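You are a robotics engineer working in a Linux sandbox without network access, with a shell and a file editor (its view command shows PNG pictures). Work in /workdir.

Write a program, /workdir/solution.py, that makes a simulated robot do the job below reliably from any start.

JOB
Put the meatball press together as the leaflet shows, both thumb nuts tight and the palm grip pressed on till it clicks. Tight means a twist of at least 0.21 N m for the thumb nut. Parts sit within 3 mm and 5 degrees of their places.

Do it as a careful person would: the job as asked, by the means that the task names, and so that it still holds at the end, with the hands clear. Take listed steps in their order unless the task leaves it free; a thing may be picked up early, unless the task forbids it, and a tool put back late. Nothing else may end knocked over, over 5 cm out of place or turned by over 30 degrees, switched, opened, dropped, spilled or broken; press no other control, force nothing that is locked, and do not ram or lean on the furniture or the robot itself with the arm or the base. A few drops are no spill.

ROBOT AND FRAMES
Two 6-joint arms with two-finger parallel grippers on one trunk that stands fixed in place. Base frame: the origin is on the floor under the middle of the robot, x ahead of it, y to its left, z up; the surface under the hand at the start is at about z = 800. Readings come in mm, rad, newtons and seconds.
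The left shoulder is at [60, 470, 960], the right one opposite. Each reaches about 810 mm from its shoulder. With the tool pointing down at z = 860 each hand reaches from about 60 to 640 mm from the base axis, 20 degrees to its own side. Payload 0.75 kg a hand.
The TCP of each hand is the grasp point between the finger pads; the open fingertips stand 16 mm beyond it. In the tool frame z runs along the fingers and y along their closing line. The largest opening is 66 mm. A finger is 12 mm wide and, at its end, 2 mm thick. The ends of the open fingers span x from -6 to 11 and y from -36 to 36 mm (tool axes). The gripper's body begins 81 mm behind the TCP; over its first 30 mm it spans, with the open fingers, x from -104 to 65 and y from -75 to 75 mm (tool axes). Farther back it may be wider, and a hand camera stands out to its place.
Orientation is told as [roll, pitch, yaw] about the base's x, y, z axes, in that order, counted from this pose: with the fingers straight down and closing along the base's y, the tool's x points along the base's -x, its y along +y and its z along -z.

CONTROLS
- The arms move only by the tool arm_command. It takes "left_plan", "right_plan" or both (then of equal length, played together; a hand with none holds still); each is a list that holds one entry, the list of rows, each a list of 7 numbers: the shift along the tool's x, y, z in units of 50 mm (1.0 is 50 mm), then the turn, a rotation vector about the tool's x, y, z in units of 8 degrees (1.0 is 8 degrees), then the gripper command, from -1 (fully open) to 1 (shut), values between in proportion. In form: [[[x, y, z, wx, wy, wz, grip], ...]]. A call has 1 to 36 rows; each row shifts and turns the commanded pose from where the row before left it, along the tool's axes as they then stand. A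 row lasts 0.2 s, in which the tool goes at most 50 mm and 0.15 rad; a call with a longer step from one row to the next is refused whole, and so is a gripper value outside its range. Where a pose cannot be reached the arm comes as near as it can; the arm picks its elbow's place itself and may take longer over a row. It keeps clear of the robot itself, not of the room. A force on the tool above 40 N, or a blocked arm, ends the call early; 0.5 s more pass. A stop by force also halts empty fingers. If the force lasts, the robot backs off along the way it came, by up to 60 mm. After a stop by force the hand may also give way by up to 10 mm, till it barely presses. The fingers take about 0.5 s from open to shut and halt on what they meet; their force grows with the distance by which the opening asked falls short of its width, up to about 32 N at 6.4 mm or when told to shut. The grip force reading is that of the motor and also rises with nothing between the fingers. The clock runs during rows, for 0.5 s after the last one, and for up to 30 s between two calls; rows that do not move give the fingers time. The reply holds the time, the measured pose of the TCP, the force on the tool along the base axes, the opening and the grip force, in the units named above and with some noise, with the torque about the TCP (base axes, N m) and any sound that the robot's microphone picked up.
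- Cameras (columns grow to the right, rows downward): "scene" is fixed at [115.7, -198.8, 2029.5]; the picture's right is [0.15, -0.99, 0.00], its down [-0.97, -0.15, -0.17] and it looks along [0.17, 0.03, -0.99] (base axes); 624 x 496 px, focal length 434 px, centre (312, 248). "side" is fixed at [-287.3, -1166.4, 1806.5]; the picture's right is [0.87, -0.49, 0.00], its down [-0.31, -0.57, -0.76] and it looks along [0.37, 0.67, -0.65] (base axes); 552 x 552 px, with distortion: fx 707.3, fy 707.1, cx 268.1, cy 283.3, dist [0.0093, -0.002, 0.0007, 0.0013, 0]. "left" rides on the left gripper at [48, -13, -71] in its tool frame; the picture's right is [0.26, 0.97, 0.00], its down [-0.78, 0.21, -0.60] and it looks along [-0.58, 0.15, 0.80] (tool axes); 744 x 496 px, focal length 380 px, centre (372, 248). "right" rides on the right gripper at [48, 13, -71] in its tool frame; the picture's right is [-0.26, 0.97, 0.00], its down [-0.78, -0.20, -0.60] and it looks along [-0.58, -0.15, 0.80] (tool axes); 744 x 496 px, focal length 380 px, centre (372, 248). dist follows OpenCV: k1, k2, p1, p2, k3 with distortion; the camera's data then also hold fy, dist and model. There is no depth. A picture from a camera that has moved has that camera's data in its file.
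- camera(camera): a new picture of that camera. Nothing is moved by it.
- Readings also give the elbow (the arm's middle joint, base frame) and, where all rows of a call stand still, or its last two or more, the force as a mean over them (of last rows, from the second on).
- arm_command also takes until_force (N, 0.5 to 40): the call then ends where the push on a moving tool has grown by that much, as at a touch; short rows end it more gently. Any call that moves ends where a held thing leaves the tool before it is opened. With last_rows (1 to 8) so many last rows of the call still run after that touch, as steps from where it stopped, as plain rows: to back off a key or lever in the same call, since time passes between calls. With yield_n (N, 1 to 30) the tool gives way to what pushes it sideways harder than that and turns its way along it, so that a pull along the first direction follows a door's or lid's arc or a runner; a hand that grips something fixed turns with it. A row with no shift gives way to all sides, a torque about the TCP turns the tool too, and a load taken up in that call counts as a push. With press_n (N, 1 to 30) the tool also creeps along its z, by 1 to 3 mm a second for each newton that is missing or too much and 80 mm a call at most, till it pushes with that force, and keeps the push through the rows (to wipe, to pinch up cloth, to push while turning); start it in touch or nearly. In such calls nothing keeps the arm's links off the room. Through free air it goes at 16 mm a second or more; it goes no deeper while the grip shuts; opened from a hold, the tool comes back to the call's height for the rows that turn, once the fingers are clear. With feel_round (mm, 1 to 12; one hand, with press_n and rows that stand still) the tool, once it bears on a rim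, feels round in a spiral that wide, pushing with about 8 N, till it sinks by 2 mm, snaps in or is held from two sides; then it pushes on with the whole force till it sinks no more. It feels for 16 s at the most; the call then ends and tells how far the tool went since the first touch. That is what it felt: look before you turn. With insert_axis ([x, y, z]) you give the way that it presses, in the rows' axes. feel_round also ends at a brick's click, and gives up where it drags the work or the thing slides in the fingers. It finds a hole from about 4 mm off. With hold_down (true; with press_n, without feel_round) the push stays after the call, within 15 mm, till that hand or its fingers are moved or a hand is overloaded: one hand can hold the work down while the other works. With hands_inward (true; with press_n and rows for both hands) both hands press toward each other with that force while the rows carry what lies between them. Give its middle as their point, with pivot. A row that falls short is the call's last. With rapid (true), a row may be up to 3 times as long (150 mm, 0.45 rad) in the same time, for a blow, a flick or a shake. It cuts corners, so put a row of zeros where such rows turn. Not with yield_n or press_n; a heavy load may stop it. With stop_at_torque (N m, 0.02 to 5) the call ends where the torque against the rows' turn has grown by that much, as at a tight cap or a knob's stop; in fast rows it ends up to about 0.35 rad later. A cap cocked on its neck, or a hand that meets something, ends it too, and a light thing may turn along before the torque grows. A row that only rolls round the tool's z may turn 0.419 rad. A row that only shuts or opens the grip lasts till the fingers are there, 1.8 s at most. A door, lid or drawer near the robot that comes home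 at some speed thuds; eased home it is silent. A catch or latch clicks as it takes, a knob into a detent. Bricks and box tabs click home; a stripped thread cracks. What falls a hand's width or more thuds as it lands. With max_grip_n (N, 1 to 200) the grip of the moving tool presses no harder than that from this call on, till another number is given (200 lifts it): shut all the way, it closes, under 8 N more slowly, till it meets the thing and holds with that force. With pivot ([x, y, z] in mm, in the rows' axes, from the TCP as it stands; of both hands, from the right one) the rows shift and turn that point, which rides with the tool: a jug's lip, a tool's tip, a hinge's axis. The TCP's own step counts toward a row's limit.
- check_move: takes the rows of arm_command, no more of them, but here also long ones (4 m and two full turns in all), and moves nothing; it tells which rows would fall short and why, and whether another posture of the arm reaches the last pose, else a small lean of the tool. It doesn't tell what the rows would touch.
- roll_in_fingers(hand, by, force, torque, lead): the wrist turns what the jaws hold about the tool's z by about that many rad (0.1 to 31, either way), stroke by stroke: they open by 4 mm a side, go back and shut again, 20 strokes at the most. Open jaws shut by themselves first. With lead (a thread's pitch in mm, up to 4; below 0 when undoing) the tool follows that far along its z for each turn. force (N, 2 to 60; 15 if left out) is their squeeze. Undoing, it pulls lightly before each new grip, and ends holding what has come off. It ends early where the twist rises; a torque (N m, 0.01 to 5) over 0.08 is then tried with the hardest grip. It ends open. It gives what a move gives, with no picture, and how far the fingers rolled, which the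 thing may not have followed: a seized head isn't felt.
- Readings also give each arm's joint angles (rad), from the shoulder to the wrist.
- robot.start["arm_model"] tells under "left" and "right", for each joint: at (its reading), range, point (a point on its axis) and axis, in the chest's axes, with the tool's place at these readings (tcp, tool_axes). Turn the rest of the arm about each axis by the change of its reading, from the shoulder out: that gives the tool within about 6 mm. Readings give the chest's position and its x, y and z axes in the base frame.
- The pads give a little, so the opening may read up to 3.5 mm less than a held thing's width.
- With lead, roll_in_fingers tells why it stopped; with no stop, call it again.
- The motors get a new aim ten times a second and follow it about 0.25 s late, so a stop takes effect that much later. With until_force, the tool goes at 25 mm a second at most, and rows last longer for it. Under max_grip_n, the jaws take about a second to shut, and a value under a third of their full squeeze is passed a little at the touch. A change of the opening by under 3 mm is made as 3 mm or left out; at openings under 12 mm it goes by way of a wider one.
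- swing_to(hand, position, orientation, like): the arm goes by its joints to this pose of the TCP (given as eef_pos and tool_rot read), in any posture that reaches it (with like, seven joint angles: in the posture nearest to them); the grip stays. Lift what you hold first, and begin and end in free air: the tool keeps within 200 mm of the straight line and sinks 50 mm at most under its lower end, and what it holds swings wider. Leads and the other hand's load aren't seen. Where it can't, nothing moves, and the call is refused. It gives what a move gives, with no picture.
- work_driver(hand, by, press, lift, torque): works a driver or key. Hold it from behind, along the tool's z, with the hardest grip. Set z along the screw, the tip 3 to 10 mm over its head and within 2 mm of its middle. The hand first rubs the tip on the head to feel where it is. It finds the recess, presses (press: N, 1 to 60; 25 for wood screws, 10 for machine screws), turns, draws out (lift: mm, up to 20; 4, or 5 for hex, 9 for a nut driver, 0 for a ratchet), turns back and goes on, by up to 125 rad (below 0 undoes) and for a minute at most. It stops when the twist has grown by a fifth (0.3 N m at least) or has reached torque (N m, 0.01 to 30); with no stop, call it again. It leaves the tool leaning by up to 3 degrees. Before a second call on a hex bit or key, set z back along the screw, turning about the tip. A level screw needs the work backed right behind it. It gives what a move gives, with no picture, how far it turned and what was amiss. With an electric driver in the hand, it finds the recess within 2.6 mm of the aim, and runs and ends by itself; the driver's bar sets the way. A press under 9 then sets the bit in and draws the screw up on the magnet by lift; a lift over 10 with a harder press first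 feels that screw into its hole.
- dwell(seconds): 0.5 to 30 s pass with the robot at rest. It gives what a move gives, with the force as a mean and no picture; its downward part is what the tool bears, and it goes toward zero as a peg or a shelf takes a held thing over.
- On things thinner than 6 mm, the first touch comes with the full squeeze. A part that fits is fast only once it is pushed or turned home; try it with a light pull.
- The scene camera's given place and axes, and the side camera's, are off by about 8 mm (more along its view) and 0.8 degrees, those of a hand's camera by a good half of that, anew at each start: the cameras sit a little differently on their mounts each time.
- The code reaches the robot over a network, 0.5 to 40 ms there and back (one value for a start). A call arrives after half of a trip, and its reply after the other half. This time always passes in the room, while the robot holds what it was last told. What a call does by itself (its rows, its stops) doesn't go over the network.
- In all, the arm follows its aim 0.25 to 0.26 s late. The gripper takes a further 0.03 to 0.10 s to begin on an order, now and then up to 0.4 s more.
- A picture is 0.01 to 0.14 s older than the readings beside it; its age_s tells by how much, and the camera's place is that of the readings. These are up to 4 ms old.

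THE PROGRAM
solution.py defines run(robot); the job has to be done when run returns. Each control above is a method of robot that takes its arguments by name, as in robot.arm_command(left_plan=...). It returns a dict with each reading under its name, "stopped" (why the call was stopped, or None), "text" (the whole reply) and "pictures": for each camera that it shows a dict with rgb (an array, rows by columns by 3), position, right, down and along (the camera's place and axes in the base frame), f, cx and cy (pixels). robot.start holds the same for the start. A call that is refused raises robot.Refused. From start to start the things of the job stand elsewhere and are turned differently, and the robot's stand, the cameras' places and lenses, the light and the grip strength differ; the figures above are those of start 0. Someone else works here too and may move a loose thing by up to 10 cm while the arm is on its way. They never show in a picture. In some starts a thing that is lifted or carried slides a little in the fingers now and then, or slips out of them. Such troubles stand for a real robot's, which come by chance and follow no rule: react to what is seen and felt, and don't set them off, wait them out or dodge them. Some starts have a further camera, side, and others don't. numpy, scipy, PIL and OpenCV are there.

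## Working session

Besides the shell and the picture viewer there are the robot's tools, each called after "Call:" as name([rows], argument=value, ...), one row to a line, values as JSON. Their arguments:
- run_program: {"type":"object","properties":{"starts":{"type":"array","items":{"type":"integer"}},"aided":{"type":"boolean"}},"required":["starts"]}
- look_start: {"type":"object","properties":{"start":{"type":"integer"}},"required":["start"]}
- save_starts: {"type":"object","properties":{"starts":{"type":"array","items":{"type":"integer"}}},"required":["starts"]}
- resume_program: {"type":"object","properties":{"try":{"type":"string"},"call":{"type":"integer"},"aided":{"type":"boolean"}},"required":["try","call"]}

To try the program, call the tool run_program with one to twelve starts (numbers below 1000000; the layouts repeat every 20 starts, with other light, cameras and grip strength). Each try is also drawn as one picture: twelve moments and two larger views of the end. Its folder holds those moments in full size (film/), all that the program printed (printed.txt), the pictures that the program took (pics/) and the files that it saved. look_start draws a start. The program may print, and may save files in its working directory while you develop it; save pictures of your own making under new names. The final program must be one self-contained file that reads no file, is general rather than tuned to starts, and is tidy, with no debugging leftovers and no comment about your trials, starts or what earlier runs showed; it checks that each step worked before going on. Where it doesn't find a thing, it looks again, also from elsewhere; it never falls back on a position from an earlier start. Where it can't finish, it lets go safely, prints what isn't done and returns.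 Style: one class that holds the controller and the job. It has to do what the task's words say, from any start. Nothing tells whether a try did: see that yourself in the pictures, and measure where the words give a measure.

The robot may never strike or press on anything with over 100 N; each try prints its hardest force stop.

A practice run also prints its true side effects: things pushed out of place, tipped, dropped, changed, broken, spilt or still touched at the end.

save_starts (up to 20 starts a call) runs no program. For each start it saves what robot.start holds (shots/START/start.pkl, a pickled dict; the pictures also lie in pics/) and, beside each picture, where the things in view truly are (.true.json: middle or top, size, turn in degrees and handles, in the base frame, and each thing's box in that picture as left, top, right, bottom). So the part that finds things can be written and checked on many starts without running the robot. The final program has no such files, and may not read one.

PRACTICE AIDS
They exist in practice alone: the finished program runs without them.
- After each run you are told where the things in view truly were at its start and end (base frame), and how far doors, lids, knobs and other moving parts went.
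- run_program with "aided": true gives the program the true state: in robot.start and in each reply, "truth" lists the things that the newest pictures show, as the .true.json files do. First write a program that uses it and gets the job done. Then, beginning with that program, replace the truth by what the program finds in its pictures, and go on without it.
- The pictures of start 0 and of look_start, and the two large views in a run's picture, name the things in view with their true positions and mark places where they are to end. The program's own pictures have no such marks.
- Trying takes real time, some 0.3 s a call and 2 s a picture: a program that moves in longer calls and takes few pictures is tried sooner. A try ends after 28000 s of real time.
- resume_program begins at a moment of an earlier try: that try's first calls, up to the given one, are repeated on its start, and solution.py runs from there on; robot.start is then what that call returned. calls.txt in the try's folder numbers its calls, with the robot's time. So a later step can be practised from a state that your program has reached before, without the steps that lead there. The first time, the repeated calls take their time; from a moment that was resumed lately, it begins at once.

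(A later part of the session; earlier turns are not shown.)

```bash
cd /workdir/dev; cat src/08_pictures.py src/10_class.py src/20_motion.py
```

```text
# ---------------------------------------------------------------- pictures

FIT_FLOOR = np.diag([.1] * 3 + [.0005] * 3)**2  # how far a thing may seem off in any one picture


def prepare(picture):
    """A view: a picture with its camera, the gradients of its colours and a map for each look."""
    rgb = cv2.GaussianBlur(np.asarray(picture['rgb'], np.float32), (0, 0), .7)
    red, green, blue = cv2.split(rgb)
    total = red + green + blue + 30
    blueness = np.clip((blue - red) / total / .25, 0, 1)
    maps = np.stack([total / 765, -blueness, blueness, np.clip((red - green) / total / .3, -.3, 1),
                     np.clip((green - blue) / total / .25, -.6, 1), np.minimum(red, green) / 130, -np.log(rgb.max(2) + 15) / .9])
    across, down = (cv2.Scharr(rgb, -1, *order) / 32 for order in ((1, 0), (0, 1)))
    tensor = np.dstack([(across**2).sum(2), 2 * (across * down).sum(2), (down**2).sum(2), total / 3 + 15])
    axes = Rotation.from_matrix(np.c_[picture['right'], picture['down'], picture['along']]).as_matrix()
    return Record(maps=maps, tensor=tensor, eye=(np.array(picture['position'], float), axes), focal=picture['f'],
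                  middle=np.array([picture['cx'], picture['cy']]) - .5, hand=None, balls=np.zeros((0, 4)),
                  free=np.pad(np.ones(np.subtract(total.shape, 6), bool), 3))


def project(view, points, eye=None):
    position, axes = eye or view.eye
    local = (points - position) @ axes
    return local[..., :2] / np.maximum(local[..., 2:], 1) * view.focal + view.middle


def in_view(view, point, radius):
    """Whether any of a ball can lie in a view."""
    local = (point - view.eye[0]) @ view.eye[1]
    return (np.abs(local[:2]) - view.middle / view.focal * local[2] < 1.4 * radius).all()


def nearest_pixels(view, pixels):
    """Rows and columns, kept within the picture."""
    height, width = view.free.shape
    return np.clip(pixels[..., 1] + .5, 0, height - 1).astype(np.int32), np.clip(pixels[..., 0] + .5, 0, width - 1).astype(np.int32)


def chosen(table, which):
    return Record(**{name: column[which] for name, column in vars(table).items()})


def outline(sort, view, pose):
    """The edges of a thing that face a view, in its own axes: points, tangents, outward directions, looks."""
    table, eye = sort.edges, (view.eye[0] - pose[0]) @ pose[1]
    points, outward, tangents = table.points.copy(), table.normals.copy(), np.cross(UP, table.normals)
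    sight, side = eye - points, table.face == 0
    facing = sight[:, 2] * table.face > 0
    shows = facing | ((sight * outward).sum(1) > 0) & ~table.hole
    outward[~facing] = UP * table.face[~facing, None]
    away = np.hypot(*sight[side].T[:2])
    bearing = np.arctan2(*sight[side].T[1::-1]) + (table.group[side] % 2 * 2 - 1) * np.arccos(table.radius[side] / np.maximum(away, table.radius[side]))
    outward[side], tangents[side], shows[side] = spin(2, bearing)[..., 0], UP, away > 1.3 * table.radius[side]
    points[side] += outward[side] * table.radius[side, None]
    hiding = [piece for piece in sort.shape if piece.hides]
    within = np.isfinite(first_hit(solids(sort), eye, points + outward * .6, -.1)) & ~table.hole
    shows &= (table.inner | ~within) & (first_hit(hiding, eye, points.copy(), -.3) > 1)
    look = np.where(within & (table.look != WHITE), PLAIN, table.look)
    return chosen(Record(points=points, tangents=tangents, outward=outward, look=look, group=table.group, spacing=table.spacing), shows)


def finger_outline(view, pose):
    """The edges of the fingers that their own camera sees, in the tool frame."""
    rows = []
    for side in (-1, 1):
        corners = (FINGER_RIDGE + [0, view.opening / 2, 0]) * [1, side, 1]
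        for group, (first, count) in enumerate(((0, 14), (2, 8), (3, 14))):
            start, end = corners[first], corners[first + 1]
            outward = ([1., 0, 0], [0, -side, 1.], [-1., -side, 0])[group]
            rows += [(start + share * (end - start), (end - start) / np.linalg.norm(end - start), outward, BLACK, 2 * group + (side > 0), 1.5)
                     for share in np.linspace(.12, .88, count)]
    return Record(**dict(zip(('points', 'tangents', 'outward', 'look', 'group', 'spacing'), map(np.array, zip(*rows)))))


def edges_in(view, model, pose, blockers=()):
    """A model's edges as they lie in a view, and how they move across themselves (pixels) when the model is twisted."""
    points = pose[0] + model.points @ pose[1].T
    pixels, local = project(view, points), (points - view.eye[0]) @ view.eye[1]
    along = project(view, points + model.tangents @ pose[1].T * .1) - pixels
    length = np.linalg.norm(along, axis=1) + 1e-9
    normals = along[:, ::-1] * [-1, 1] / length[:, None]
    normals *= np.copysign(1, ((project(view, points + model.outward @ pose[1].T * .1) - pixels) * normals).sum(1))[:, None]
    depth = np.maximum(local[:, 2:], 1)
    pull = np.c_[normals, -(normals * local[:, :2] / depth).sum(1)] * view.focal / depth @ view.eye[1].T
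    shows = (depth[:, 0] > 20) & view.free[nearest_pixels(view, pixels)]
    for pieces, (position, axes) in blockers:
        if shows.any():
            shows[shows] = first_hit(pieces, (view.eye[0] - position) @ axes, (points[shows] - position) @ axes, .8) > 1
    rays, towards = points - view.eye[0], view.balls[:, :3] - view.eye[0]
    share = np.clip(rays @ towards.T / (rays**2).sum(1, keepdims=True), 0, 1)
    shows &= (np.linalg.norm(share[..., None] * rays[:, None] - towards, axis=2) > view.balls[:, 3] + 1).all(1)
    return chosen(Record(points=points, pixels=pixels, normals=normals, slopes=np.c_[pull, np.cross(points - pose[0], pull)], look=model.look,
                         group=model.group, weight=np.minimum(model.spacing * length * 10 / 3, 1), scale=view.focal / depth[:, 0]), shows)


def profiles(view, edges, reach):
    """Across each edge point, every half pixel up to reach: how well an edge of the picture there suits, and its exact offset."""
    offsets = np.arange(-2 * reach - 4, 2 * reach + 5) / 2
    spots = (edges.pixels[:, None] + offsets[:, None] * edges.normals[:, None]).astype(np.float32)
    xx, xy, yy, level = np.moveaxis(cv2.remap(view.tensor, spots, None, cv2.INTER_CUBIC, borderMode=cv2.BORDER_REPLICATE), 2, 0)
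    x, y = edges.normals.T[..., None]
    across = np.maximum(x * x * xx + x * y * xy + y * y * yy, 1e-6)
    slope = np.sqrt(across)
    before, here, after = slope[:, 3:-5], slope[:, 4:-4], slope[:, 5:-3]
    clean = np.clip(1 - 3 * np.abs(xx + yy - across) / across, 0, 1)[:, 4:-4]
    strength = np.clip((here - 1.5) / level[:, 4:-4] * 12, 0, 1) * clean * (here >= before) * (here > after)
    looks = np.zeros(slope.shape, np.float32)
    for look in np.unique(edges.look):
        looks[edges.look == look] = cv2.remap(view.maps[look], spots[edges.look == look], None, cv2.INTER_LINEAR, borderMode=cv2.BORDER_REPLICATE)
    suits = np.where(edges.look[:, None] <= GREY, .6, .3 + .7 * np.clip((looks[:, :-8] - looks[:, 8:]) * 2.5, 0, 1))
    exact = offsets[4:-4] + .25 * np.clip((before - after) / np.minimum(before - 2 * here + after, -1e-6), -1, 1)
    return strength * suits * view.free[nearest_pixels(view, spots[:, 4:-4])], exact


def best_twist(edges, suits, twist, prior, doubt, rng):
    """Searches at random, ever more narrowly, for the further twist that lays the most edges on the picture's."""
    step, reach = np.zeros(6), suits.shape[1] // 4
    rows, stiffness = np.arange(len(suits)), np.linalg.inv(prior)
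    for count in (3000, 800, 500, 400):
        tries = step + rng.standard_normal((count, 6)) @ np.linalg.cholesky(doubt).T
        tries[0] = step
        blur = max(1.6, .5 * np.sqrt(((edges.slopes @ doubt) * edges.slopes).sum(1).mean()))
        smooth = np.minimum(cv2.GaussianBlur(suits.astype(np.float32), (0, 1), blur, borderType=cv2.BORDER_CONSTANT) * blur * 2.5, 1)
        columns = np.clip(2 * (tries @ edges.slopes.T + reach) + .5, 0, 4 * reach).astype(np.int32)
        scores = smooth[rows, columns] @ edges.weight * 40 / (edges.weight.sum() + 15) - .5 * (((twist + tries) @ stiffness) * (twist + tries)).sum(1)
        best = tries[np.argsort(-scores)[:25]]
        step, doubt = best[:6].mean(0), np.cov(best.T) + .01 * doubt
    return step, doubt


def fitted_twist(edges, suits, exact, twist, prior):
    """The further twist that fits the edges best, each stretch of them allowed a small bias; its covariance; each point's support."""
    groups = np.unique(edges.group)[None] == edges.group[:, None]
    design = np.c_[edges.slopes, (np.c_[groups, np.ones(len(groups))]) * np.hypot(.25, .1 * edges.scale)[:, None]]
    stiffness = np.eye(design.shape[1])
    stiffness[:6, :6] = np.linalg.inv(prior)
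    rows, solution = np.arange(len(design)), np.zeros(design.shape[1])
    for width in np.array([2, 1.4, 1, .8])[:, None, None] * np.hypot(.9, .15 * edges.scale)[:, None]:
        liking = suits / (1 + ((exact - (design @ solution)[:, None]) / width)**2)**2
        best = liking.argmax(1)
        support = liking[rows, best] * edges.weight
        normal = (design.T * support * 4) @ design + stiffness
        solution = np.linalg.solve(normal, (design.T * support * 4) @ exact[rows, best] - stiffness[:, :6] @ twist)
    return solution[:6], np.linalg.inv(normal)[:6, :6], support


def align(views, model, pose, prior, blockers, rng):
    """Fits a model (a function that gives its edges for a view and a pose) to views, from a pose that is known up to prior."""
    twist, doubt, fits, blurs = np.zeros(6), prior, 0, []
    for attempt in range(8):
        moved = twisted(pose, twist)
        seen = [(view, edges_in(view, model(view, moved), moved, blockers)) for view in views]
        seen = [(view, edges) for view, edges in seen if edges.weight.sum() > 4]
        if not seen:
            return Record(quality=0., count=0., support=0., surprise=0., blur=0.)
        for number, (_, edges) in enumerate(seen):
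            edges.group = edges.group + 1000 * number
        edges = Record(**{name: np.concatenate([getattr(edges, name) for _, edges in seen]) for name in vars(seen[0][1])})
        blurs.append(np.sqrt(np.percentile(((edges.slopes @ doubt) * edges.slopes).sum(1), 85)))
        searching = blurs[-1] > 1.3 and attempt < 3 and not fits
        reach = int(min(3 * blurs[-1] + 3, 100)) if searching else 5
        suits, exact = map(np.concatenate, zip(*(profiles(view, part, reach) for view, part in seen)))
        if searching:
            step, doubt = best_twist(edges, suits, twist, prior, doubt, rng)
            doubt = doubt + np.outer(step, step) * .04
        else:
            step, doubt, support = fitted_twist(edges, suits, exact, twist, prior)
            fits += 1
        twist = twist + step
        if fits and (np.abs(edges.slopes @ step).max() < .6 or fits > 3):
            break
    return Record(twist=twist, spread=doubt, support=support.sum(), count=edges.weight.sum(), quality=support.sum() / edges.weight.sum(),
                  surprise=twist @ np.linalg.solve(prior, twist), blur=blurs[0], edges=edges, shares=support / edges.weight)


def best_alignment(views, model, pose, prior, blockers, rng):
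    """The best of several fits where the pose is so little known that one may go astray."""
    fits = [align(views, model, pose, prior, blockers, rng)]
    while fits[-1].blur > 3 and len(fits) < min(1 + fits[0].blur / 3, 6):
        fits.append(align(views, model, pose, prior, blockers, rng))
    return max(fits, key=lambda fit: fit.support / (fit.count + 15) - fit.surprise / 400)


def contrast(view, sort, poses, gap):
    """For poses that lie close together: the summed contrast of the right look across a thing's edges, and how many of them show."""
    centre = poses[0].mean(0), poses[1][len(poses[1]) // 2]
    model = outline(sort, view, centre)
    model = chosen(model, np.flatnonzero(model.look != PLAIN))
    model = chosen(model, slice(None, None, 1 + len(model.look) // 40))
    at_centre, tangents, outward = (project(view, centre[0] + (model.points + way) @ centre[1].T) for way in (0, model.tangents, model.outward))
    normals = (tangents - at_centre)[:, ::-1] * [-1, 1]
    reach = max(1.5, gap * view.focal / np.linalg.norm(centre[0] - view.eye[0]))
    normals *= (np.copysign(reach, ((outward - at_centre) * normals).sum(1)) / (np.linalg.norm(normals, axis=1) + 1e-9))[:, None]
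    position, axes = onto(inverse(view.eye), poses)
    x, y, z = (np.c_[axes[:, i], position[:, i]].astype(np.float32) @ np.c_[model.points, np.ones(len(normals))].T.astype(np.float32) for i in range(3))
    height, width = view.free.shape
    pixels = [(value * view.focal / np.maximum(z, 1) + middle + .5).astype(np.int32) for value, middle in zip((x, y), view.middle.tolist())]
    outside, edge, inside = (np.clip(pixels[0] + shift[0], 0, width - 1) + width * np.clip(pixels[1] + shift[1], 0, height - 1)
                             for shift in np.rint([normals.T, 0 * normals.T, -normals.T]).astype(np.int32))
    weights = np.bincount(model.group)[model.group]**-.6 * np.where(model.look == GREY, .3, 1)
    shows = view.free.take(edge) * (weights / (weights.sum() + 1e-6)).astype(np.float32)
    step = view.maps.take(inside + model.look * view.free.size) - view.maps.take(outside + model.look * view.free.size)
    return (np.clip(step * 2, -.2, 1) * shows).sum(1), shows.sum(1)


def rectangle_in(view, sort, middle, reach):
    """The pose of a coloured slab, within reach (x, y) of middle, that suits a view from above best, and how well."""
    piece, step = sort.shape[0], 3.
    grid, stencil = ((np.moveaxis(np.mgrid[-x:x + 1, -y:y + 1, :1], 0, -1) * step)[:, :, 0]
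                     for x, y in ((piece.half[:2] + more + 20) // step for more in (reach, .35 * piece.half[1::-1])))
    spots = project(view, middle + grid + UP * (piece.centre + piece.half))
    top = cv2.remap(view.maps[piece.look], spots.astype(np.float32), None, cv2.INTER_LINEAR)
    found = []
    for yaw in np.arange(-.35, .351, .005):
        outside = (np.abs(stencil @ spin(2, yaw))[..., :2] - piece.half[:2]).max(-1)
        weights = np.clip(-outside / step, -1, 1) * np.where(np.abs(outside) < 18, 1, .1 * (outside < 0))
        scores = cv2.filter2D(top, -1, weights, borderType=cv2.BORDER_CONSTANT) / weights[weights > 0].sum()
        found.append(((middle + grid.reshape(-1, 3)[scores.argmax()], spin(2, yaw)), scores.max()))
    return max(found, key=lambda entry: entry[1])


class PressAssembler:
    """The controller for both arms and the job that they do."""

    class Trouble(Exception):
        """A step that did not work."""

    def __init__(self, robot):
        self.robot = robot
        self.reply = robot.start
        self.rng = np.random.default_rng(0)
        self.spread = np.zeros((0, 0))
        self.arm = {hand: Record(errors=np.zeros(len(ARM_SPREAD)), slot=self.new_unknowns(ARM_SPREAD), goal=self.joints(hand),
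                                 last_seen=self.joints(hand), slack=np.zeros(6), friction=FRICTION.copy(), opening=FULL_OPENING,
                                 held=None, push=0., eye=self.nominal_eye(hand)) for hand in HANDS}
        self.steps = leaflet_seats()
        self.parts, self.misses = [], []
        self.unseen, self.tight = [UNSEEN_PARTS], False
        self.last_known = np.zeros(3)
        self.board = self.base = None

    # ------------------------------------------------------------ readings and kinematics

    def joints(self, hand):
        """The joint angles as read, refined by the finer reading of the tool's pose."""
        angles = np.delete(self.reply[hand + '_joint angles'], 2) * READING_SIGN[hand]
        origins, frames = links(angles)
        axes = frames[range(6), :, JOINT_AXIS]
        slope = np.cross(axes, origins[6] - origins[:6]).T
        miss = self.reply[hand + '_eef_pos'] - SHOULDER[hand] - origins[6]
        return angles + np.linalg.solve(slope.T @ slope + np.eye(6) * 250**2, slope.T @ miss)

    def nominal_eye(self, hand):
        """The given pose of a hand's camera in its tool frame."""
        picture = self.reply['pictures'][hand]
        origins, frames = links(self.joints(hand))
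        axes = Rotation.from_matrix(np.c_[picture['right'], picture['down'], picture['along']]).as_matrix()
        return (picture['position'] - SHOULDER[hand] - origins[6]) @ frames[5], frames[5].T @ axes

    def tool_pose(self, hand, angles=None, errors=None):
        """Where the tool truly is at these readings."""
        angles = self.joints(hand) if angles is None else angles
        errors = self.arm[hand].errors if errors is None else errors
        origins, frames = links(angles + errors[..., OFFSET] + errors[..., PLAY] + errors[..., FLEX] * weight_torques(angles)[0])
        return onto((SHOULDER[hand] + errors[..., STAND], turn(errors[..., LEAN])), (origins[..., 6, :], frames[..., 5, :, :]))

    def eye_pose(self, hand, angles=None, errors=None):
        """Where a hand's camera truly is at these readings."""
        errors = self.arm[hand].errors if errors is None else errors
        return onto(self.tool_pose(hand, angles, errors), twisted(self.arm[hand].eye, errors[..., MOUNT]))

    def readings_for(self, hand, position, axes):
        """The readings at which the tool truly has this pose; NaN beyond the joints' ranges."""
        errors = self.arm[hand].errors
        lean = turn(errors[LEAN])
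        angles = joint_angles((position - SHOULDER[hand] - errors[STAND]) @ lean, lean.T @ axes) - errors[OFFSET] - errors[PLAY]
        angles = angles - errors[FLEX] * weight_torques(angles)[0]
        return np.where(((angles > JOINT_LOW) & (angles < JOINT_HIGH)).all(-1, keepdims=True), angles, np.nan)

    def reach(self, hand, pose):
        """The readings for a pose that the arm has to get to."""
        angles = self.readings_for(hand, *pose)
        if np.isnan(angles).any():
            raise self.Trouble(f'a place is out of the {hand} arm\'s reach')
        return angles

    def width(self, hand):
        return self.reply[hand + '_grip_width']

    # ------------------------------------------------------------ moving

    def aims(self, hand, path, pushes):
        """The poses to command, from the present one on, so that the joints go through path despite sag, friction and pushing down."""
        arm = self.arm[hand]
        path, push = np.vstack([arm.goal, path]), np.r_[arm.push, pushes]
        slack = [arm.slack]
        for step in np.diff(path, axis=0):
            slack.append(np.clip(slack[-1] + step / 6e-4, -1, 1))
        own, carried = weight_torques(path, (arm.held.kind.mass if arm.held else 0.) - push[:, None, None] / 9.81)
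        origins, frames = links(path + arm.friction * slack - SAG * own - GIVE * carried)
        return origins[:, 6], frames[:, 5], slack

    def follow(self, hand, path, openings=None, touching=False, push=0.):
        """Plays one row for each set of joint angles. Unless touching, a stop is trouble and the next move counts from the readings."""
        arm = self.arm[hand]
        path = np.array(path, float)
        openings = [arm.opening] * len(path) if openings is None else openings
        pushes = np.linspace(arm.push, push, len(path) + 1)[1:]
        positions, axes, slack = self.aims(hand, path, pushes)
        back = np.swapaxes(axes[:-1], 1, 2)
        rows = np.c_[apply(back, np.diff(positions, axis=0)) / 50, turn_vector(back @ axes[1:]) / np.radians(8),
                     np.clip(1 - 2 * np.array(openings) / FULL_OPENING, -1, 1)]
        for first in range(0, len(rows), 36):
            last = min(first + 36, len(rows))
            self.reply = self.robot.arm_command(**{hand + '_plan': [rows[first:last].tolist()]})
            arm.goal, arm.slack, arm.opening, arm.push = path[last - 1], slack[last], openings[last - 1], pushes[last - 1]
            if self.reply['stopped']:
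                arm.goal, arm.slack, arm.push = self.joints(hand), np.zeros(6), 0.
                if not touching:
                    raise self.Trouble(f'the {hand} arm was stopped: {self.reply["stopped"]}')
                return False
        if not touching:
            arm.goal = self.joints(hand)
        return True

    def sweep(self, way, speed=32., rate=.085):
        """Rows along a way through joint space, given by its corners, with about this speed (mm) and rate (rad) a row."""
        way = resampled(way, np.linspace(0, 1, 8 * len(way) - 7), np.arange(len(way)))
        origins, frames = links(way)
        shifts = np.linalg.norm(np.diff(origins[:, 6], axis=0), axis=1)
        twists = np.linalg.norm(turn_vector(np.swapaxes(frames[:-1, 5], 1, 2) @ frames[1:, 5]), axis=1)
        rows = np.r_[0, np.cumsum(np.max([shifts / speed, twists / rate, np.abs(np.diff(way, axis=0)).max(1) / .15], 0) + 1e-9)]
        return resampled(way, eased(int(1 + rows[-1])), rows)

    def line(self, hand, start, end, speed=10., rate=.05):
        """Rows that take the tool straight from one pose to another."""
        twist = turn_vector(end[1] @ start[1].T)
        t = eased(int(1 + max(np.linalg.norm(end[0] - start[0]) / speed, np.linalg.norm(twist) / rate)))[:, None]
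        return self.reach(hand, (start[0] + t * (end[0] - start[0]), turn(t * twist) @ start[1]))

    def slide(self, hand, pose, speed=10., touching=False):
        """Moves the tool straight to a pose."""
        path = self.line(hand, self.tool_pose(hand, self.arm[hand].goal), pose, speed)
        return self.follow(hand, np.vstack([path, path[-1]]), touching=touching)

    def miss(self, hand, pose, points=((0, 0, 0),)):
        """How far these points (tool frame) are at most from where a pose would have them: level, and in height."""
        position, axes = self.tool_pose(hand)
        miss = position - pose[0] + np.array(points, float) @ (axes - pose[1]).T
        return np.array([np.hypot(*miss.T[:2]).max(), np.abs(miss[:, 2]).max()])

    def settle(self, hand, pose, points=((0, 0, 0),), across=.5, along=1.5, tries=8):
        """Corrects the tool's pose until these points (tool frame) are in place, level and in height."""
        arm, target = self.arm[hand], self.reach(hand, pose)
        for _ in range(tries):
            if (self.miss(hand, pose, points) < [across, along]).all():
                return True
            before, slack = self.joints(hand), arm.slack
            path = self.sweep([arm.goal, target], 10.)
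            self.follow(hand, np.vstack([path, target]))
            short = (target - self.joints(hand)) * arm.slack
            reversed_ = (slack * arm.slack < -.9) & (np.abs(target - before) > 2e-3)
            arm.friction = np.clip(arm.friction + .15 * short * reversed_ * [0, 1, 1, 0, 0, 0], .6 * FRICTION, 1.5 * FRICTION)
        return False

    def grip(self, hand, opening, rows=2):
        """Sets the fingers' opening with the arm at rest."""
        return self.follow(hand, [self.arm[hand].goal] * rows, [opening] * rows, touching=True)
```

```bash
cd /workdir/dev; cat src/30_plan.py src/35_views.py
```

```text
    # ------------------------------------------------------------ keeping clear

    def balls(self, hand, angles, opening, hold=None):
        """Centres (for each set of readings) and radii of balls that cover an arm, with a part that it holds."""
        local = hand_balls(hand, opening)
        if hold:
            cover = thing_balls(hold.kind)
            local = np.vstack([local, np.c_[hold.pose[0] + cover[:, :3] @ hold.pose[1].T, cover[:, 3]]])
        position, axes = self.tool_pose(hand, angles)
        origins = SHOULDER[hand] + links(angles)[0]
        t = np.linspace(0, 1, 8)[:, None]
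        limbs = [origins[:, 2:3] + t * (origins[:, 4:5] - origins[:, 2:3]), origins[:, :1] + t[4:] * (origins[:, 2:3] - origins[:, :1])]
        centres = np.concatenate([position[:, None] + local[:, :3] @ np.swapaxes(axes, 1, 2), *limbs], 1)
        return centres.astype(np.float32), np.r_[local[:, 3], [45] * 12].astype(np.float32)

    def obstacles(self, skip=()):
        """Pairs of a pose and the pieces that stand there."""
        found = [((np.zeros(3), np.eye(3)), ROBOT_STAND), (self.board.pose, SURROUNDINGS + self.unseen),
                 (onto(self.board.pose, (LEAFLET_FOOT, spin(1, LEAFLET_LEAN))), [LEAFLET])]
        return found + [(item.pose, solids(item.kind)) for item in [self.base] + self.parts
                        if not item.hand and not any(item is other for other in skip)]

    def clearance(self, hand, angles, opening, hold=None, skip=(), others=None):
        """The least gap (counted up to 30 mm) between an arm and everything else, the other arm being at these readings."""
        gaps = np.full(len(angles), -100.)
        reached = ~np.isnan(angles).any(1)
        if not reached.any():
            return gaps
        centres, radii = self.balls(hand, angles[reached], opening, hold)
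        groups = [np.arange(len(radii) - 12), np.arange(len(radii) - 12, len(radii))]
        least = np.full(len(centres), 30.)
        for group in groups:
            middle = centres[:, group].mean(1)
            span = (np.linalg.norm(centres[:, group] - middle[:, None], axis=2) + radii[group]).max() + 30
            for (position, axes), pieces in self.obstacles(skip):
                for piece in pieces:
                    if piece.centre[2] > 700 and group is groups[1]:
                        continue
                    near = (distance_to(piece, (middle - position) @ axes) < span) & (least > 0)
                    if near.any():
                        points = (centres[near][:, group] - position.astype(np.float32)) @ axes.astype(np.float32)
                        least[near] = np.minimum(least[near], (distance_to(piece, points) - radii[group]).min(1))
        for readings in [self.joints(OTHER[hand])] if others is None else others:
            theirs, sizes = self.balls(OTHER[hand], readings[None], self.width(OTHER[hand]), self.arm[OTHER[hand]].held)
            apart = np.linalg.norm(centres[:, ::-3, None] - theirs[0, ::-3], axis=3) - radii[::-3, None] - sizes[::-3]
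            least = np.minimum(least, apart.min((1, 2)) - 20)
        folded = (angles[reached, 4] > 1.65) & (np.abs(angles[reached, 5]) > 1.9)
        gaps[reached] = np.where(folded, -100, least)
        return gaps

    def ways(self, hand, start, goal):
        """Ways through joint space, by their corners: straight ones, ones that lift the arm, and ones along arcs of the tool."""
        lift = np.array([0, -1, .15, 0, .5, 0])
        ways = [[start, start + first * lift, goal + second * lift, goal] for first, second in product((0, .1, .2, .3, .45, .6), repeat=2)]
        for _ in range(100):
            stray = self.rng.normal(0, [.15, .15, .25, .3, .3, .3], (2, 6)) + self.rng.uniform(0, .7, (2, 1)) * lift
            ways.append([start, start + self.rng.uniform(0, .4) * (goal - start) + stray[0],
                         goal + self.rng.uniform(0, .4) * (start - goal) + stray[1], goal])
        t = np.linspace(0, 1, 13)[:, None]
        positions, axes = self.tool_pose(hand, start + t * (goal - start))
        for reach in np.linspace(.1, 1, 100):
            first, second = self.rng.normal([0, 0, 110], [50, 70, 90], (2, 3)) * reach
            arc = positions[0] + t * (positions[-1] - positions[0]) + 3 * t * (1 - t) * ((1 - t) * first + t * second)
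            way = np.vstack([start, self.readings_for(hand, arc, axes)[1:-1], goal])
            if np.abs(np.diff(way, axis=0)).max() < .6:
                ways.append(way)
        return [np.clip(way, np.minimum(JOINT_LOW, start), np.maximum(JOINT_HIGH, start)) for way in ways]

    def route(self, hand, goal, opening):
        """A short way that keeps clear of everything: low and over the board with a part in the hand, high while a part is astray."""
        arm = self.arm[hand]
        ends = self.clearance(hand, np.array([arm.goal, goal]), opening, arm.held)
        options, astray = [], self.unknown_parts()
        for way in self.ways(hand, arm.goal, goal):
            marks = np.r_[0, np.cumsum(np.linalg.norm(np.diff(way, axis=0) * [500, 450, 350, 120, 180, 60], axis=1) + 1e-6)]
            along = np.linspace(0, marks[-1], int(3 + marks[-1] / 16))
            samples = resampled(way, along / marks[-1], marks)
            x, _, z = ((SHOULDER[hand] + links(samples)[0][:, 6] - self.board.pose[0]) @ self.board.pose[1]).T
            risk = np.mean(np.maximum(np.abs(x) - 70, 0) / 40 + z / 200 if arm.held else np.maximum(160 - z, 0) / (10 if astray else 200))
            wanted = np.minimum(22, np.minimum(ends[0] - 2 + along / 6, ends[1] - 2 + (marks[-1] - along) / 6))
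            options.append((marks[-1] * (1 + risk), way, samples, wanted))
        best, best_gap = None, -np.inf
        for _, way, samples, wanted in sorted(options, key=lambda option: option[0]):
            for stride in (5, 1):
                gap = (self.clearance(hand, samples[::stride], opening, arm.held) - wanted[::stride]).min()
                if gap < max(best_gap, -14):
                    break
            else:
                best, best_gap = way, gap
                if gap >= 0:
                    break
        if best is None:
            raise self.Trouble(f'the {hand} arm has no free way')
        return best

    def travel(self, hand, goal, opening=None):
        """Takes an arm through free air to the given readings."""
        arm = self.arm[hand]
        opening = arm.opening if opening is None else opening
        way = self.route(hand, goal, max(opening, self.width(hand)))
        path = np.vstack([self.sweep(way, 20, .07) if arm.held else self.sweep(way), goal])
        self.follow(hand, path, [opening] * len(path))

    # ------------------------------------------------------------ choosing grips

    @staticmethod
    def grip_poses(sort, heading, tilt, roll, depth=1.):
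        """Tool poses in a part's axes that put the pads on it, the fingertips no deeper than the part and depth (a share) allow."""
        axes = attitude(heading, tilt, roll)
        corners = np.array([[-1.5, 0, 16], [8.3, 0, 16]])
        lowest = corners[np.argmin((axes @ corners.T)[..., 2, :], -1)]
        drop = -apply(axes, lowest - PAD)[..., 2]
        share = np.minimum((sort.grip_at - sort.tip_floor) / drop, depth)[..., None]
        return UP * sort.grip_at - apply(axes, lowest + share * (PAD - lowest) + [0, sort.offset, 0]), axes

    def rate_poses(self, hand, stages, skip):
        """The cost of each of a set of tool paths, given as stages of (positions, axes, opening)."""
        gap, cost = np.full(len(stages[0][0]), 12.), 0
        for position, axes, opening in stages:
            angles = self.readings_for(hand, position, axes)
            angles[gap < 0] = np.nan
            gap = np.minimum(gap, self.clearance(hand, angles, opening, skip=skip, others=()))
            room = np.minimum(angles - JOINT_LOW, JOINT_HIGH - angles)
            cost = np.maximum(cost, (np.maximum(.3 - room, 0)**2).sum(1) * 40 + .3 * angles[:, 3]**2 + .1 * angles[:, 5]**2)
        return np.where(gap > -2, cost + 12 / (np.maximum(gap, 0) + .5), np.inf)

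    def rate_picks(self, hand, part, pose, grips):
        """The cost of taking a part, at this pose, with each of these grips."""
        position, axes = onto(pose, grips)
        wide = min(part.kind.width + 14, FULL_OPENING)
        stages = [(position - back * axes[..., 2], axes, wide) for back in (0, 15, 30, APPROACH)]
        return self.rate_poses(hand, stages + [(position + UP * rise, axes, part.kind.width) for rise in (20, 45)], [part])

    def rate_placings(self, hand, part, seat, grips):
        """The cost of lowering a part onto its seat with each of these grips, and of leaving it there."""
        position, axes = onto(self.seat_pose(seat), grips)
        loose = min(part.kind.width + 9, FULL_OPENING)
        stages = [(position + UP * rise, axes, part.kind.width) for rise in np.linspace(seat.drop + 14, 0, 5)[:-1]]
        stages = [(position - back * axes[..., 2] + UP * 2, axes, loose) for back in (0, 20, 45)] + stages
        return self.rate_poses(hand, stages, [part, self.guide(DIE)] if part.kind is RING else [part])

    def seat_pose(self, seat):
        return onto(self.base.pose, (np.array([0, seat.y, seat.z]), np.eye(3)))

    def guide(self, sort):
        return self.base if sort is BASE else next(part for part in self.parts if part.kind is sort)

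    def choose_grip(self, parts, seats, depths):
        """The best way to take one of these parts to one of these seats, with the fingers at one of these depths."""
        sort = parts[0].kind
        headings = np.arange(-180, 180, 10) if sort.headings is None else np.r_[sort.headings, np.add(sort.headings, 180)]
        depth, roll, tilt, heading = (grid.ravel() for grid in np.meshgrid(depths, (0, 180), np.arange(0, 76, 5), headings, indexing='ij'))
        grips = self.grip_poses(sort, *np.radians([heading, tilt, roll]), depth)
        liking = ((tilt - sort.tilt) / 12)**2 + roll / 180 + 6 * (1 - depth)
        stances = [(part, part.pose) for part in parts]
        stances += [(part, onto(pose, (2 * sort.middle, spin(1, np.pi)))) for part, pose in stances if sort.reversible and pose[1][2, 2] < .7]
        best = Record(cost=np.inf)
        for hand in HANDS:
            picks = [self.rate_picks(hand, part, pose, grips) for part, pose in stances]
            for seat in seats if np.isfinite(picks).any() else ():
                placing = self.rate_placings(hand, parts[0], seat, grips)
                if sort.headings is None:
                    placing = np.repeat(placing.reshape(-1, len(headings)).min(1), len(headings))
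                else:
                    placing = np.repeat(placing.reshape(-1, 2, len(sort.headings)).min(1, keepdims=True), 2, 1).ravel()
                for (part, pose), picking in zip(stances, picks):
                    cost = picking + placing + liking
                    i = np.argmin(cost)
                    if cost[i] < best.cost:
                        best = Record(cost=cost[i], hand=hand, part=part, origin=pose, seat=seat, grip=(grips[0][i], grips[1][i]))
        return best

    # ------------------------------------------------------------ choosing views

    def viewpoint(self, hand, target, distance, slope, bearing=None, best_roll=0., skip=(), others=None):
        """Readings at which a hand's camera has a free view of target, from about that far and that steeply (degrees)."""
        arm = self.arm[hand]
        if bearing is None:
            bearing = bearing_of(target - SHOULDER[hand])
        swing, dip, far, roll = (grid.ravel() for grid in np.meshgrid(
            np.radians(np.arange(-90, 91, 15)), np.radians(np.clip(slope + np.array([-24, -12, 0, 12, 24]), 0, 90)),
            distance * np.array([.85, 1, 1.25, 1.6]), np.radians(np.arange(-120, 121, 30))))
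        sight = attitude(bearing + swing, np.pi / 2 - dip, roll)
        axes = sight @ spin(1, .36) @ spin(0, .14 * SIDE[hand])
        eyes = target - sight[..., 2] * far[:, None]
        angles = self.readings_for(hand, eyes - axes @ arm.eye[0], axes)
        room = np.minimum(angles - JOINT_LOW, JOINT_HIGH - angles)
        cost = ((swing / .6)**2 + ((np.degrees(dip) - slope) / 15)**2 + (np.log(far / distance) / .25)**2 + (roll - best_roll)**2
                + (np.maximum(.3 - room, 0)**2).sum(1) * 30 + .15 * ((angles - arm.goal)**2).sum(1))
        order = np.argsort(cost)[:min(np.isfinite(cost).sum(), 400)]
        order = order[self.clearance(hand, angles[order], FULL_OPENING, others=others) > 16][:60]
        if not len(order):
            return None
        rays = target + (eyes[order] - target)[:, None] * np.linspace(.12, 1, 30)[:, None]
        other = self.arm[OTHER[hand]]
        centres, radii = self.balls(OTHER[hand], self.joints(OTHER[hand])[None], other.opening)
        gap = (np.linalg.norm(rays[:, :, None] - centres[0, ::2], axis=3) - radii[::2]).min((1, 2))
        for (position, frame), pieces in self.obstacles(skip)[2:]:
            for piece in pieces:
                gap = np.minimum(gap, distance_to(piece, (rays - position) @ frame).min(1) + 12 * (piece.half[0] < 6))
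        return angles[order[np.argmin(cost[order] + np.clip(15 - gap, 0, 20) / 4)]]

    def park(self, hand):
        """Draws an arm back, up and to its own side."""
        rest = self.readings_for(hand, SHOULDER[hand] + [190, -60 * SIDE[hand], 190], attitude(-.3 * SIDE[hand], .3))
        if np.abs(self.arm[hand].goal - rest).max() > .08:
            self.travel(hand, rest)
```

```bash
cd /workdir/dev; cat src/40_belief.py src/45_search.py
```

```text
    # ------------------------------------------------------------ what is known, and how well

    def new_unknowns(self, spreads):
        """Adds unknowns to the common covariance and tells where they are in it."""
        first = len(self.spread)
        self.spread = np.pad(self.spread, (0, len(spreads)))
        self.spread[first:, first:] = np.diag(np.square(spreads))
        return slice(first, len(self.spread))

    def new_thing(self, sort, pose, spreads):
        """A thing; while a hand holds it, its pose is counted in that hand's tool frame."""
        return Record(kind=sort, pose=pose, slot=self.new_unknowns(spreads), hand=None, seat=None)

    def pose_of(self, item):
        return onto(self.tool_pose(item.hand), item.pose) if item.hand else item.pose

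    def reset(self, item, pose, spreads, follows=None, about=None):
        """Gives a thing a new pose, known up to these spreads beyond what is unknown of the thing that it follows."""
        item.pose = pose
        step = np.eye(len(self.spread))
        step[item.slot] = 0
        if follows:
            step[item.slot, follows.slot] = carry(pose[0] - follows.pose[0])
        self.spread = step @ self.spread @ step.T
        self.loosen([item], spreads, about)

    def loosen(self, items, spreads, about=None):
        """Allows for these things having moved together by about that much."""
        about = items[0].pose[0] if about is None else about
        effect = np.zeros((len(self.spread), 6))
        for item in items:
            effect[item.slot] = carry(item.pose[0] - about) * spreads
        self.spread += effect @ effect.T

    def forget_play(self, hand, angles):
        """What was learnt about the joints' play holds less, the farther they have moved since."""
        arm = self.arm[hand]
        keep = np.exp(-.03 - np.linalg.norm(angles - arm.last_seen) / .25)
        index = np.r_[arm.slot][PLAY]
        arm.errors[PLAY] *= keep
        self.spread[index] *= keep
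        self.spread[:, index] *= keep
        self.spread[index, index] += (1 - keep**2) * ARM_SPREAD[PLAY]**2
        arm.last_seen = angles

    def arm_slopes(self, hand, pose_at, about, angles=None):
        """How a pose on an arm twists about a point with each unknown."""
        arm = self.arm[hand]
        steps = np.diag(ARM_SPREAD * 1e-3)
        positions, axes = pose_at(hand, angles, arm.errors + np.vstack([0 * ARM_SPREAD, steps]))
        slopes = np.zeros((6, len(self.spread)))
        slopes[:, arm.slot] = np.c_[positions[1:] - positions[0], turn_vector(axes[1:] @ axes[0].T)].T / steps.diagonal()
        return carry(about - positions[0]) @ slopes

    def thing_slopes(self, item):
        """How a thing twists with each unknown."""
        slopes, axes = np.zeros((6, len(self.spread))), np.eye(3)
        if item.hand:
            slopes, axes = self.arm_slopes(item.hand, self.tool_pose, self.pose_of(item)[0]), self.tool_pose(item.hand)[1]
        slopes[:, item.slot] = np.kron(np.eye(2), axes)
        return slopes

    def correct(self, fit, final=True):
        """Takes a fitted twist, which depends on the unknowns by the fit's slopes, into all that is known."""
        gain = np.linalg.solve(fit.prior, fit.slopes @ self.spread).T
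        change = gain @ fit.twist
        for arm in self.arm.values():
            arm.errors = arm.errors + change[arm.slot]
        for item in [self.board, self.base] + self.parts:
            item.pose = twisted(item.pose, change[item.slot])
        if final:
            self.spread -= gain @ (fit.prior - fit.spread) @ gain.T
            self.spread = (self.spread + self.spread.T) / 2

    # ------------------------------------------------------------ looking

    def blockers(self, item=None):
        """The pieces that may hide a thing, with their poses."""
        return [([piece for piece in other.kind.shape if piece.hides], self.pose_of(other))
                for other in [self.base] + self.parts if other is not item]

    def view_from(self, hand):
        """A new picture from a hand, with the readings that go with it."""
        view = prepare(self.robot.camera(camera=hand)['pictures'][hand])
        view.hand, view.angles, view.opening = hand, self.joints(hand), self.width(hand)
        centres, radii = self.balls(OTHER[hand], self.joints(OTHER[hand])[None], self.width(OTHER[hand]))
        view.balls = np.c_[centres[0], radii]
        return view

    def observe_fingers(self, views):
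        """Finds from a hand's own fingertips how its camera is mounted."""
        hand, origin = views[0].hand, (np.zeros(3), np.eye(3))
        for final in (False, True)[len(views) == 1:]:
            mount = twisted(self.arm[hand].eye, self.arm[hand].errors[MOUNT])
            slopes = np.zeros((6, len(self.spread)))
            slopes[:, self.arm[hand].slot][:, MOUNT] = -carry(-mount[0])
            prior = slopes @ self.spread @ slopes.T + FIT_FLOOR
            own = [Record(**{**vars(view), 'eye': mount, 'balls': view.balls[:0]}) for view in views]
            fit = best_alignment(own, finger_outline, origin, prior, (), self.rng)
            if fit.quality > .4 and fit.surprise < 40:
                fit.slopes, fit.prior = slopes, prior
                self.correct(fit, final)

    def cover_fingers(self, view):
        """Rules out the part of a view that the hand's own fingers take up."""
        mount = twisted(self.arm[view.hand].eye, self.arm[view.hand].errors[MOUNT])
        covered = np.zeros(view.free.shape, np.uint8)
        for side in (-1, 1):
            corners = np.array([(x, side * (view.opening / 2 + y), z) for z, x0, x1, y0, y1 in FINGER[:5]
                                for x, y in ((x0, y0), (x1, y0), (x0, y1), (x1 - .25 * (y1 - y0), y1))])
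            cv2.fillConvexPoly(covered, cv2.convexHull(project(view, corners, mount).astype(np.int32)), 1)
        view.free &= cv2.dilate(covered, np.ones((7, 7), np.uint8)) == 0

    def trial(self, view, item):
        """Fits a thing to a view, as far as what is known allows."""
        view.eye, pose = self.eye_pose(view.hand, view.angles), self.pose_of(item)
        if not in_view(view, pose[0] + pose[1] @ item.kind.middle, np.hypot(item.kind.radius, item.kind.height / 2)):
            return Record(good=False, quality=0., count=0., support=0., surprise=0.)
        slopes = self.thing_slopes(item) - self.arm_slopes(view.hand, self.eye_pose, pose[0], view.angles)
        prior = slopes @ self.spread @ slopes.T + FIT_FLOOR
        fit = best_alignment([view], partial(outline, item.kind), pose, prior, self.blockers(item), self.rng)
        fit.good = fit.quality > .25 and fit.support * fit.quality > 1.5 + .4 * min(fit.blur, 12) and fit.surprise < 45
        fit.slopes, fit.prior = slopes, prior
        return fit

    def allow_for_jolt(self, item):
        """Allows for a thing having slid in the fingers, hung on its way down to its seat, or been pushed."""
        if item.hand:
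            self.loosen([item], [4, .3, 4, .02, .14, .03], PAD)
        elif item.seat:
            self.loosen([item], [1.5, 1.5, 5, .08, .08, .01])
        else:
            riders = [part for part in self.parts if part.seat and item is self.base]
            self.loosen([item] + riders, [6, 6, .2, .003, .003, .07])

    def observe(self, view, item, wary=False):
        """Fits a thing to a view; if wary, also as it may be after a jolt. A good fit corrects all that is known."""
        fit = self.trial(view, item)
        if wary and fit.count and fit.quality < .7:
            calm = self.spread.copy()
            self.allow_for_jolt(item)
            jolted = self.trial(view, item)
            if jolted.good and jolted.support > 1.25 * fit.support + 3:
                fit = jolted
            else:
                self.spread = calm
        for _ in range(2):
            if fit.good and item is self.base and np.linalg.norm(fit.twist * [1, 1, 1, 300, 300, 300]) > 10:
                self.correct(fit, final=False)
                fit = self.trial(view, item)
        if fit.good:
            self.correct(fit)
        view.eye = self.eye_pose(view.hand, view.angles)
        return fit

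    def look(self, hand, *wanted):
        """Takes a picture and fits the base, the board, the parts nearby and at last the wanted things to it."""
        view = self.view_from(hand)
        if not self.arm[hand].held:
            self.observe_fingers([view])
        self.cover_fingers(view)
        for each in HANDS:
            self.forget_play(each, self.joints(each))
        eye = self.eye_pose(hand)[0]
        others = [part for part in self.parts if not part.hand and not any(part is item for item in wanted)
                  and np.linalg.norm(part.pose[0] - eye) < 330]
        self.base.fit = self.observe(view, self.base)
        if self.base.fit.count > 40 and not self.base.fit.good:
            self.base.fit = self.observe(view, self.base, wary=True)
        for item in [self.board] + others:
            item.fit = self.observe(view, item)
        for item in wanted:
            item.fit = self.observe(view, item, wary=True)
        return view

    # ------------------------------------------------------------ finding things

    def likely_places(self, sort, lean, views, low, high):
        """The resting poses with this lean (degrees), within a stretch of the board, at which the views suit a part best."""
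        lying = lean % 180 > 0
        step = np.clip(sort.radius / 7, 2.5 + lying, 6)
        cell, span = 22 * step, max(sort.radius, lying * sort.height / 2)
        yaws = np.arange(0, np.pi * (1 + (lying and not sort.reversible)), 1.3 * step / span) if lying or not sort.round else [0.]
        square = np.stack(np.meshgrid(*[np.arange(0, cell - 1, step)] * 2), -1).reshape(-1, 2)
        press = [self.base] + [part for part in self.parts if part.seat]
        ground = ground_heights([(onto(inverse(self.board.pose), item.pose), [piece for piece in solids(item.kind) if piece.half[0] > 12])
                                 for item in press])
        found = []
        for corner in product(np.arange(low[0], high[0], cell), np.arange(low[1], high[1], cell)):
            places = corner + square[(corner + square <= high).all(1)]
            middle = onto(self.board.pose, (np.r_[places.mean(0), sort.height / 2], np.eye(3)))[0]
            seeing = [view for view in views if in_view(view, middle, cell / 3) and np.linalg.norm(view.eye[0] - middle) < 480 + cell / 2]
            for yaw in yaws if seeing else ():
                poses = onto(self.board.pose, resting_poses(sort, places, spin(2, yaw) @ spin(1, np.radians(lean)), ground))
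                total, shown = np.sum([contrast(view, sort, poses, .6 * step) for view in seeing], 0)
                scores = total / (shown + .5)
                found += [(scores[i], poses[0][i], poses[1][i]) for i in np.argsort(-scores)[:12]]
        best = []
        for score, position, axes in sorted(found, key=lambda entry: -entry[0]):
            if score > .08 and len(best) < 12 and all(np.linalg.norm(position - other[0]) > max(.7 * span, 12) for other in best):
                best.append((position, axes))
        return best

    def candidates(self, sort, views, poses):
        """Fits of a sort of part to the views, from each of these poses."""
        fits = []
        for pose in poses:
            lean = .01 + .07 * (pose[1][2, 2] < .999 or not sort.round or abs(pose[0][2] - self.base.pose[0][2]) > 1)
            prior = np.diag([*[2 + sort.radius / 25] * 2, 30 * lean, lean, lean, .001 if sort.round and abs(pose[1][2, 2]) > .8 else .05])**2
            near = [view for view in views if np.linalg.norm(view.eye[0] - pose[0]) < 520]
            fit = best_alignment(near, partial(outline, sort), pose, prior, self.blockers(), self.rng)
            if fit.count:
                fit.kind, fit.pose = sort, twisted(pose, fit.twist)
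                misses = sum(other is sort and np.linalg.norm(place - fit.pose[0]) < 12 for other, place in self.misses)
                fit.merit = fit.support / (fit.count + 30) - fit.surprise / 300 - .06 * misses
                fits.append(fit)
        return fits

    def overlaps(self, sort, pose, things=None):
        """Whether a part at this pose would share its room with one of these things, or with any that is known."""
        cover = thing_balls(sort)
        centres = pose[0] + cover[:, :3] @ pose[1].T
        return any((distance_to(piece, (centres - item.pose[0]) @ item.pose[1]) < .4 * cover[:, 3]).any()
                   for item in ([self.base] + self.parts if things is None else things) if not item.hand for piece in solids(item.kind))

    def find(self, views, least, fallen=False, low=(-140, -425), high=(155, 440)):
        """Adds those of the unknown parts that the views show within a stretch of the board: standing, or also as after a fall."""
        for view in views:
            view.eye = self.eye_pose(view.hand, view.angles)
        fits = []
        for sort in {sort.name: sort for sort in self.unknown_parts()}.values():
            poses = [pose for lean in (0, *sort.lies * fallen) for pose in self.likely_places(sort, lean, views, low, high)]
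            fits += [fit for fit in self.candidates(sort, views, poses) if not self.overlaps(fit.kind, fit.pose)]
            for seat in self.seats_due() if fallen and self.seats_due()[0].kind is sort else ():
                poses = [raised(self.seat_pose(seat), rise) for rise in np.arange(-seat.sinks, seat.drop + 4, 5)]
                fits += [fit for fit in self.candidates(sort, views, poses) if self.over(fit.pose, seat)]
        added = []
        for fit in sorted(fits, key=lambda fit: -fit.merit):
            if fit.merit > least and any(sort is fit.kind for sort in self.unknown_parts()) and not self.overlaps(fit.kind, fit.pose, added):
                added.append(self.new_thing(fit.kind, fit.pose, np.sqrt(fit.spread.diagonal()) + [1, 1, .2, 0, 0, .005]))
                self.parts.append(added[-1])
        self.unseen = [UNSEEN_PARTS] if self.unknown_parts() else []

    def study(self, views):
        """Learns from the first views how the arms truly stand, and where the base and the board are."""
        for hand in HANDS:
            self.observe_fingers([view for view in views if view.hand == hand])
        for view in views:
            self.cover_fingers(view)
            self.forget_play(view.hand, view.angles)
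            for item in (self.base, self.board):
                self.observe(view, item)

    def tour(self, hand, stops, take_view):
        """Takes a hand's camera to these stops (see SURVEY) and yields its views."""
        for x, y, distance, slope, swing, roll, opening in stops:
            target = onto(self.board.pose, (np.array([x, y * SIDE[hand], 20]), np.eye(3)))[0]
            bearing = bearing_of(target - SHOULDER[hand]) + swing * SIDE[hand]
            angles = self.viewpoint(hand, target, distance, slope, bearing, roll * SIDE[hand], self.parts)
            if angles is not None:
                self.travel(hand, angles, opening)
                yield take_view(hand)

    def survey(self):
        """Finds the board, the base and the loose parts."""
        self.board = self.new_thing(BOARD, None, [3, 3, .05, 1e-4, 1e-4, .005])
        self.base = self.new_thing(BASE, None, [3, 3, .1, 3e-4, 3e-4, .02])
        self.board.pose = rectangle_in(prepare(self.reply['pictures']['scene']), BOARD, *BOARD_REGION)[0]
        self.base.pose = raised(self.board.pose, BOARD_FLOOR)
        for hand in HANDS:
            self.park(hand)
        scene = prepare(self.robot.camera(camera='scene')['pictures']['scene'])
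        self.board.pose, blue = rectangle_in(scene, BOARD, *BOARD_REGION)
        self.base.pose, red = rectangle_in(scene, BASE, self.board.pose[0] + UP * BOARD_FLOOR, (60, 300))
        if min(blue, red) < .2:
            raise self.Trouble('the base on its board was not found')
        self.loosen([self.board, self.base], [15, 15, 0, 0, 0, .014])
        views = []
        for hand in HANDS:
            views += self.tour(hand, SURVEY, self.view_from)
            self.park(hand)
        self.study(views)
        self.find(views, .2)

    def unknown_parts(self):
        """The sort of each part whose whereabouts are not known."""
        sorts = [seat.kind for step in self.steps for seat in step]
        for part in self.parts:
            sorts.pop([sort.name for sort in sorts].index(part.kind.name))
        return sorts

    def seats_due(self):
        """The free seats of the first step that is not done."""
        return next((free for step in self.steps if (free := [seat for seat in step if not seat.part])), [])

    def over(self, pose, seat):
        """Whether a part at this pose is in line with a seat."""
        return np.linalg.norm((pose[0] - self.seat_pose(seat)[0])[:2]) < 7 and pose[1][2, 2] > .9

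    def sits(self, pose, seat):
        """Whether a part at this pose is down on a seat."""
        miss = pose[0] - self.seat_pose(seat)[0] + UP * seat.sinks
        return np.hypot(*miss[:2]) < 3.5 and miss[2] < 2.5 and pose[1][2, 2] > np.cos(np.radians(4.5))

    def forget(self, part):
        """Gives up a part's place; the search for it will begin there."""
        self.last_known = (self.pose_of(part)[0] - self.board.pose[0]) @ self.board.pose[1]
        self.parts = [other for other in self.parts if other is not part]
        if part.hand:
            self.arm[part.hand].held = None

    def search(self):
        """Looks from ever more places for the parts whose whereabouts are not known."""
        x, y = self.last_known[:2]
        nearest = 'left' if y > 0 else 'right'
        close = [(x - 40, abs(y), 300, 70, 0, 0, FULL_OPENING), (x - 30, abs(y), 260, 45, .6, .3, FULL_OPENING),
                 (x - 30, abs(y), 260, 45, -.6, -.3, FULL_OPENING)]
        around = np.maximum([x - 130, y - 130], [-160, -430]), np.minimum([x + 130, y + 130], [260, 480])
        for hand in HANDS:
            self.park(hand)
        views, self.unseen = [], [UNSEEN_PARTS]
        for hand, stops, least, limits in ((nearest, close, .3, around), (nearest, SURVEY, .3, ()), (OTHER[nearest], SURVEY, .17, ())):
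            self.park(OTHER[hand])
            views += self.tour(hand, stops, self.look)
            self.find(views, least, True, *limits)
            if not self.unseen:
                return
        raise self.Trouble('not found: ' + ', '.join(sort.name for sort in self.unknown_parts()))
```

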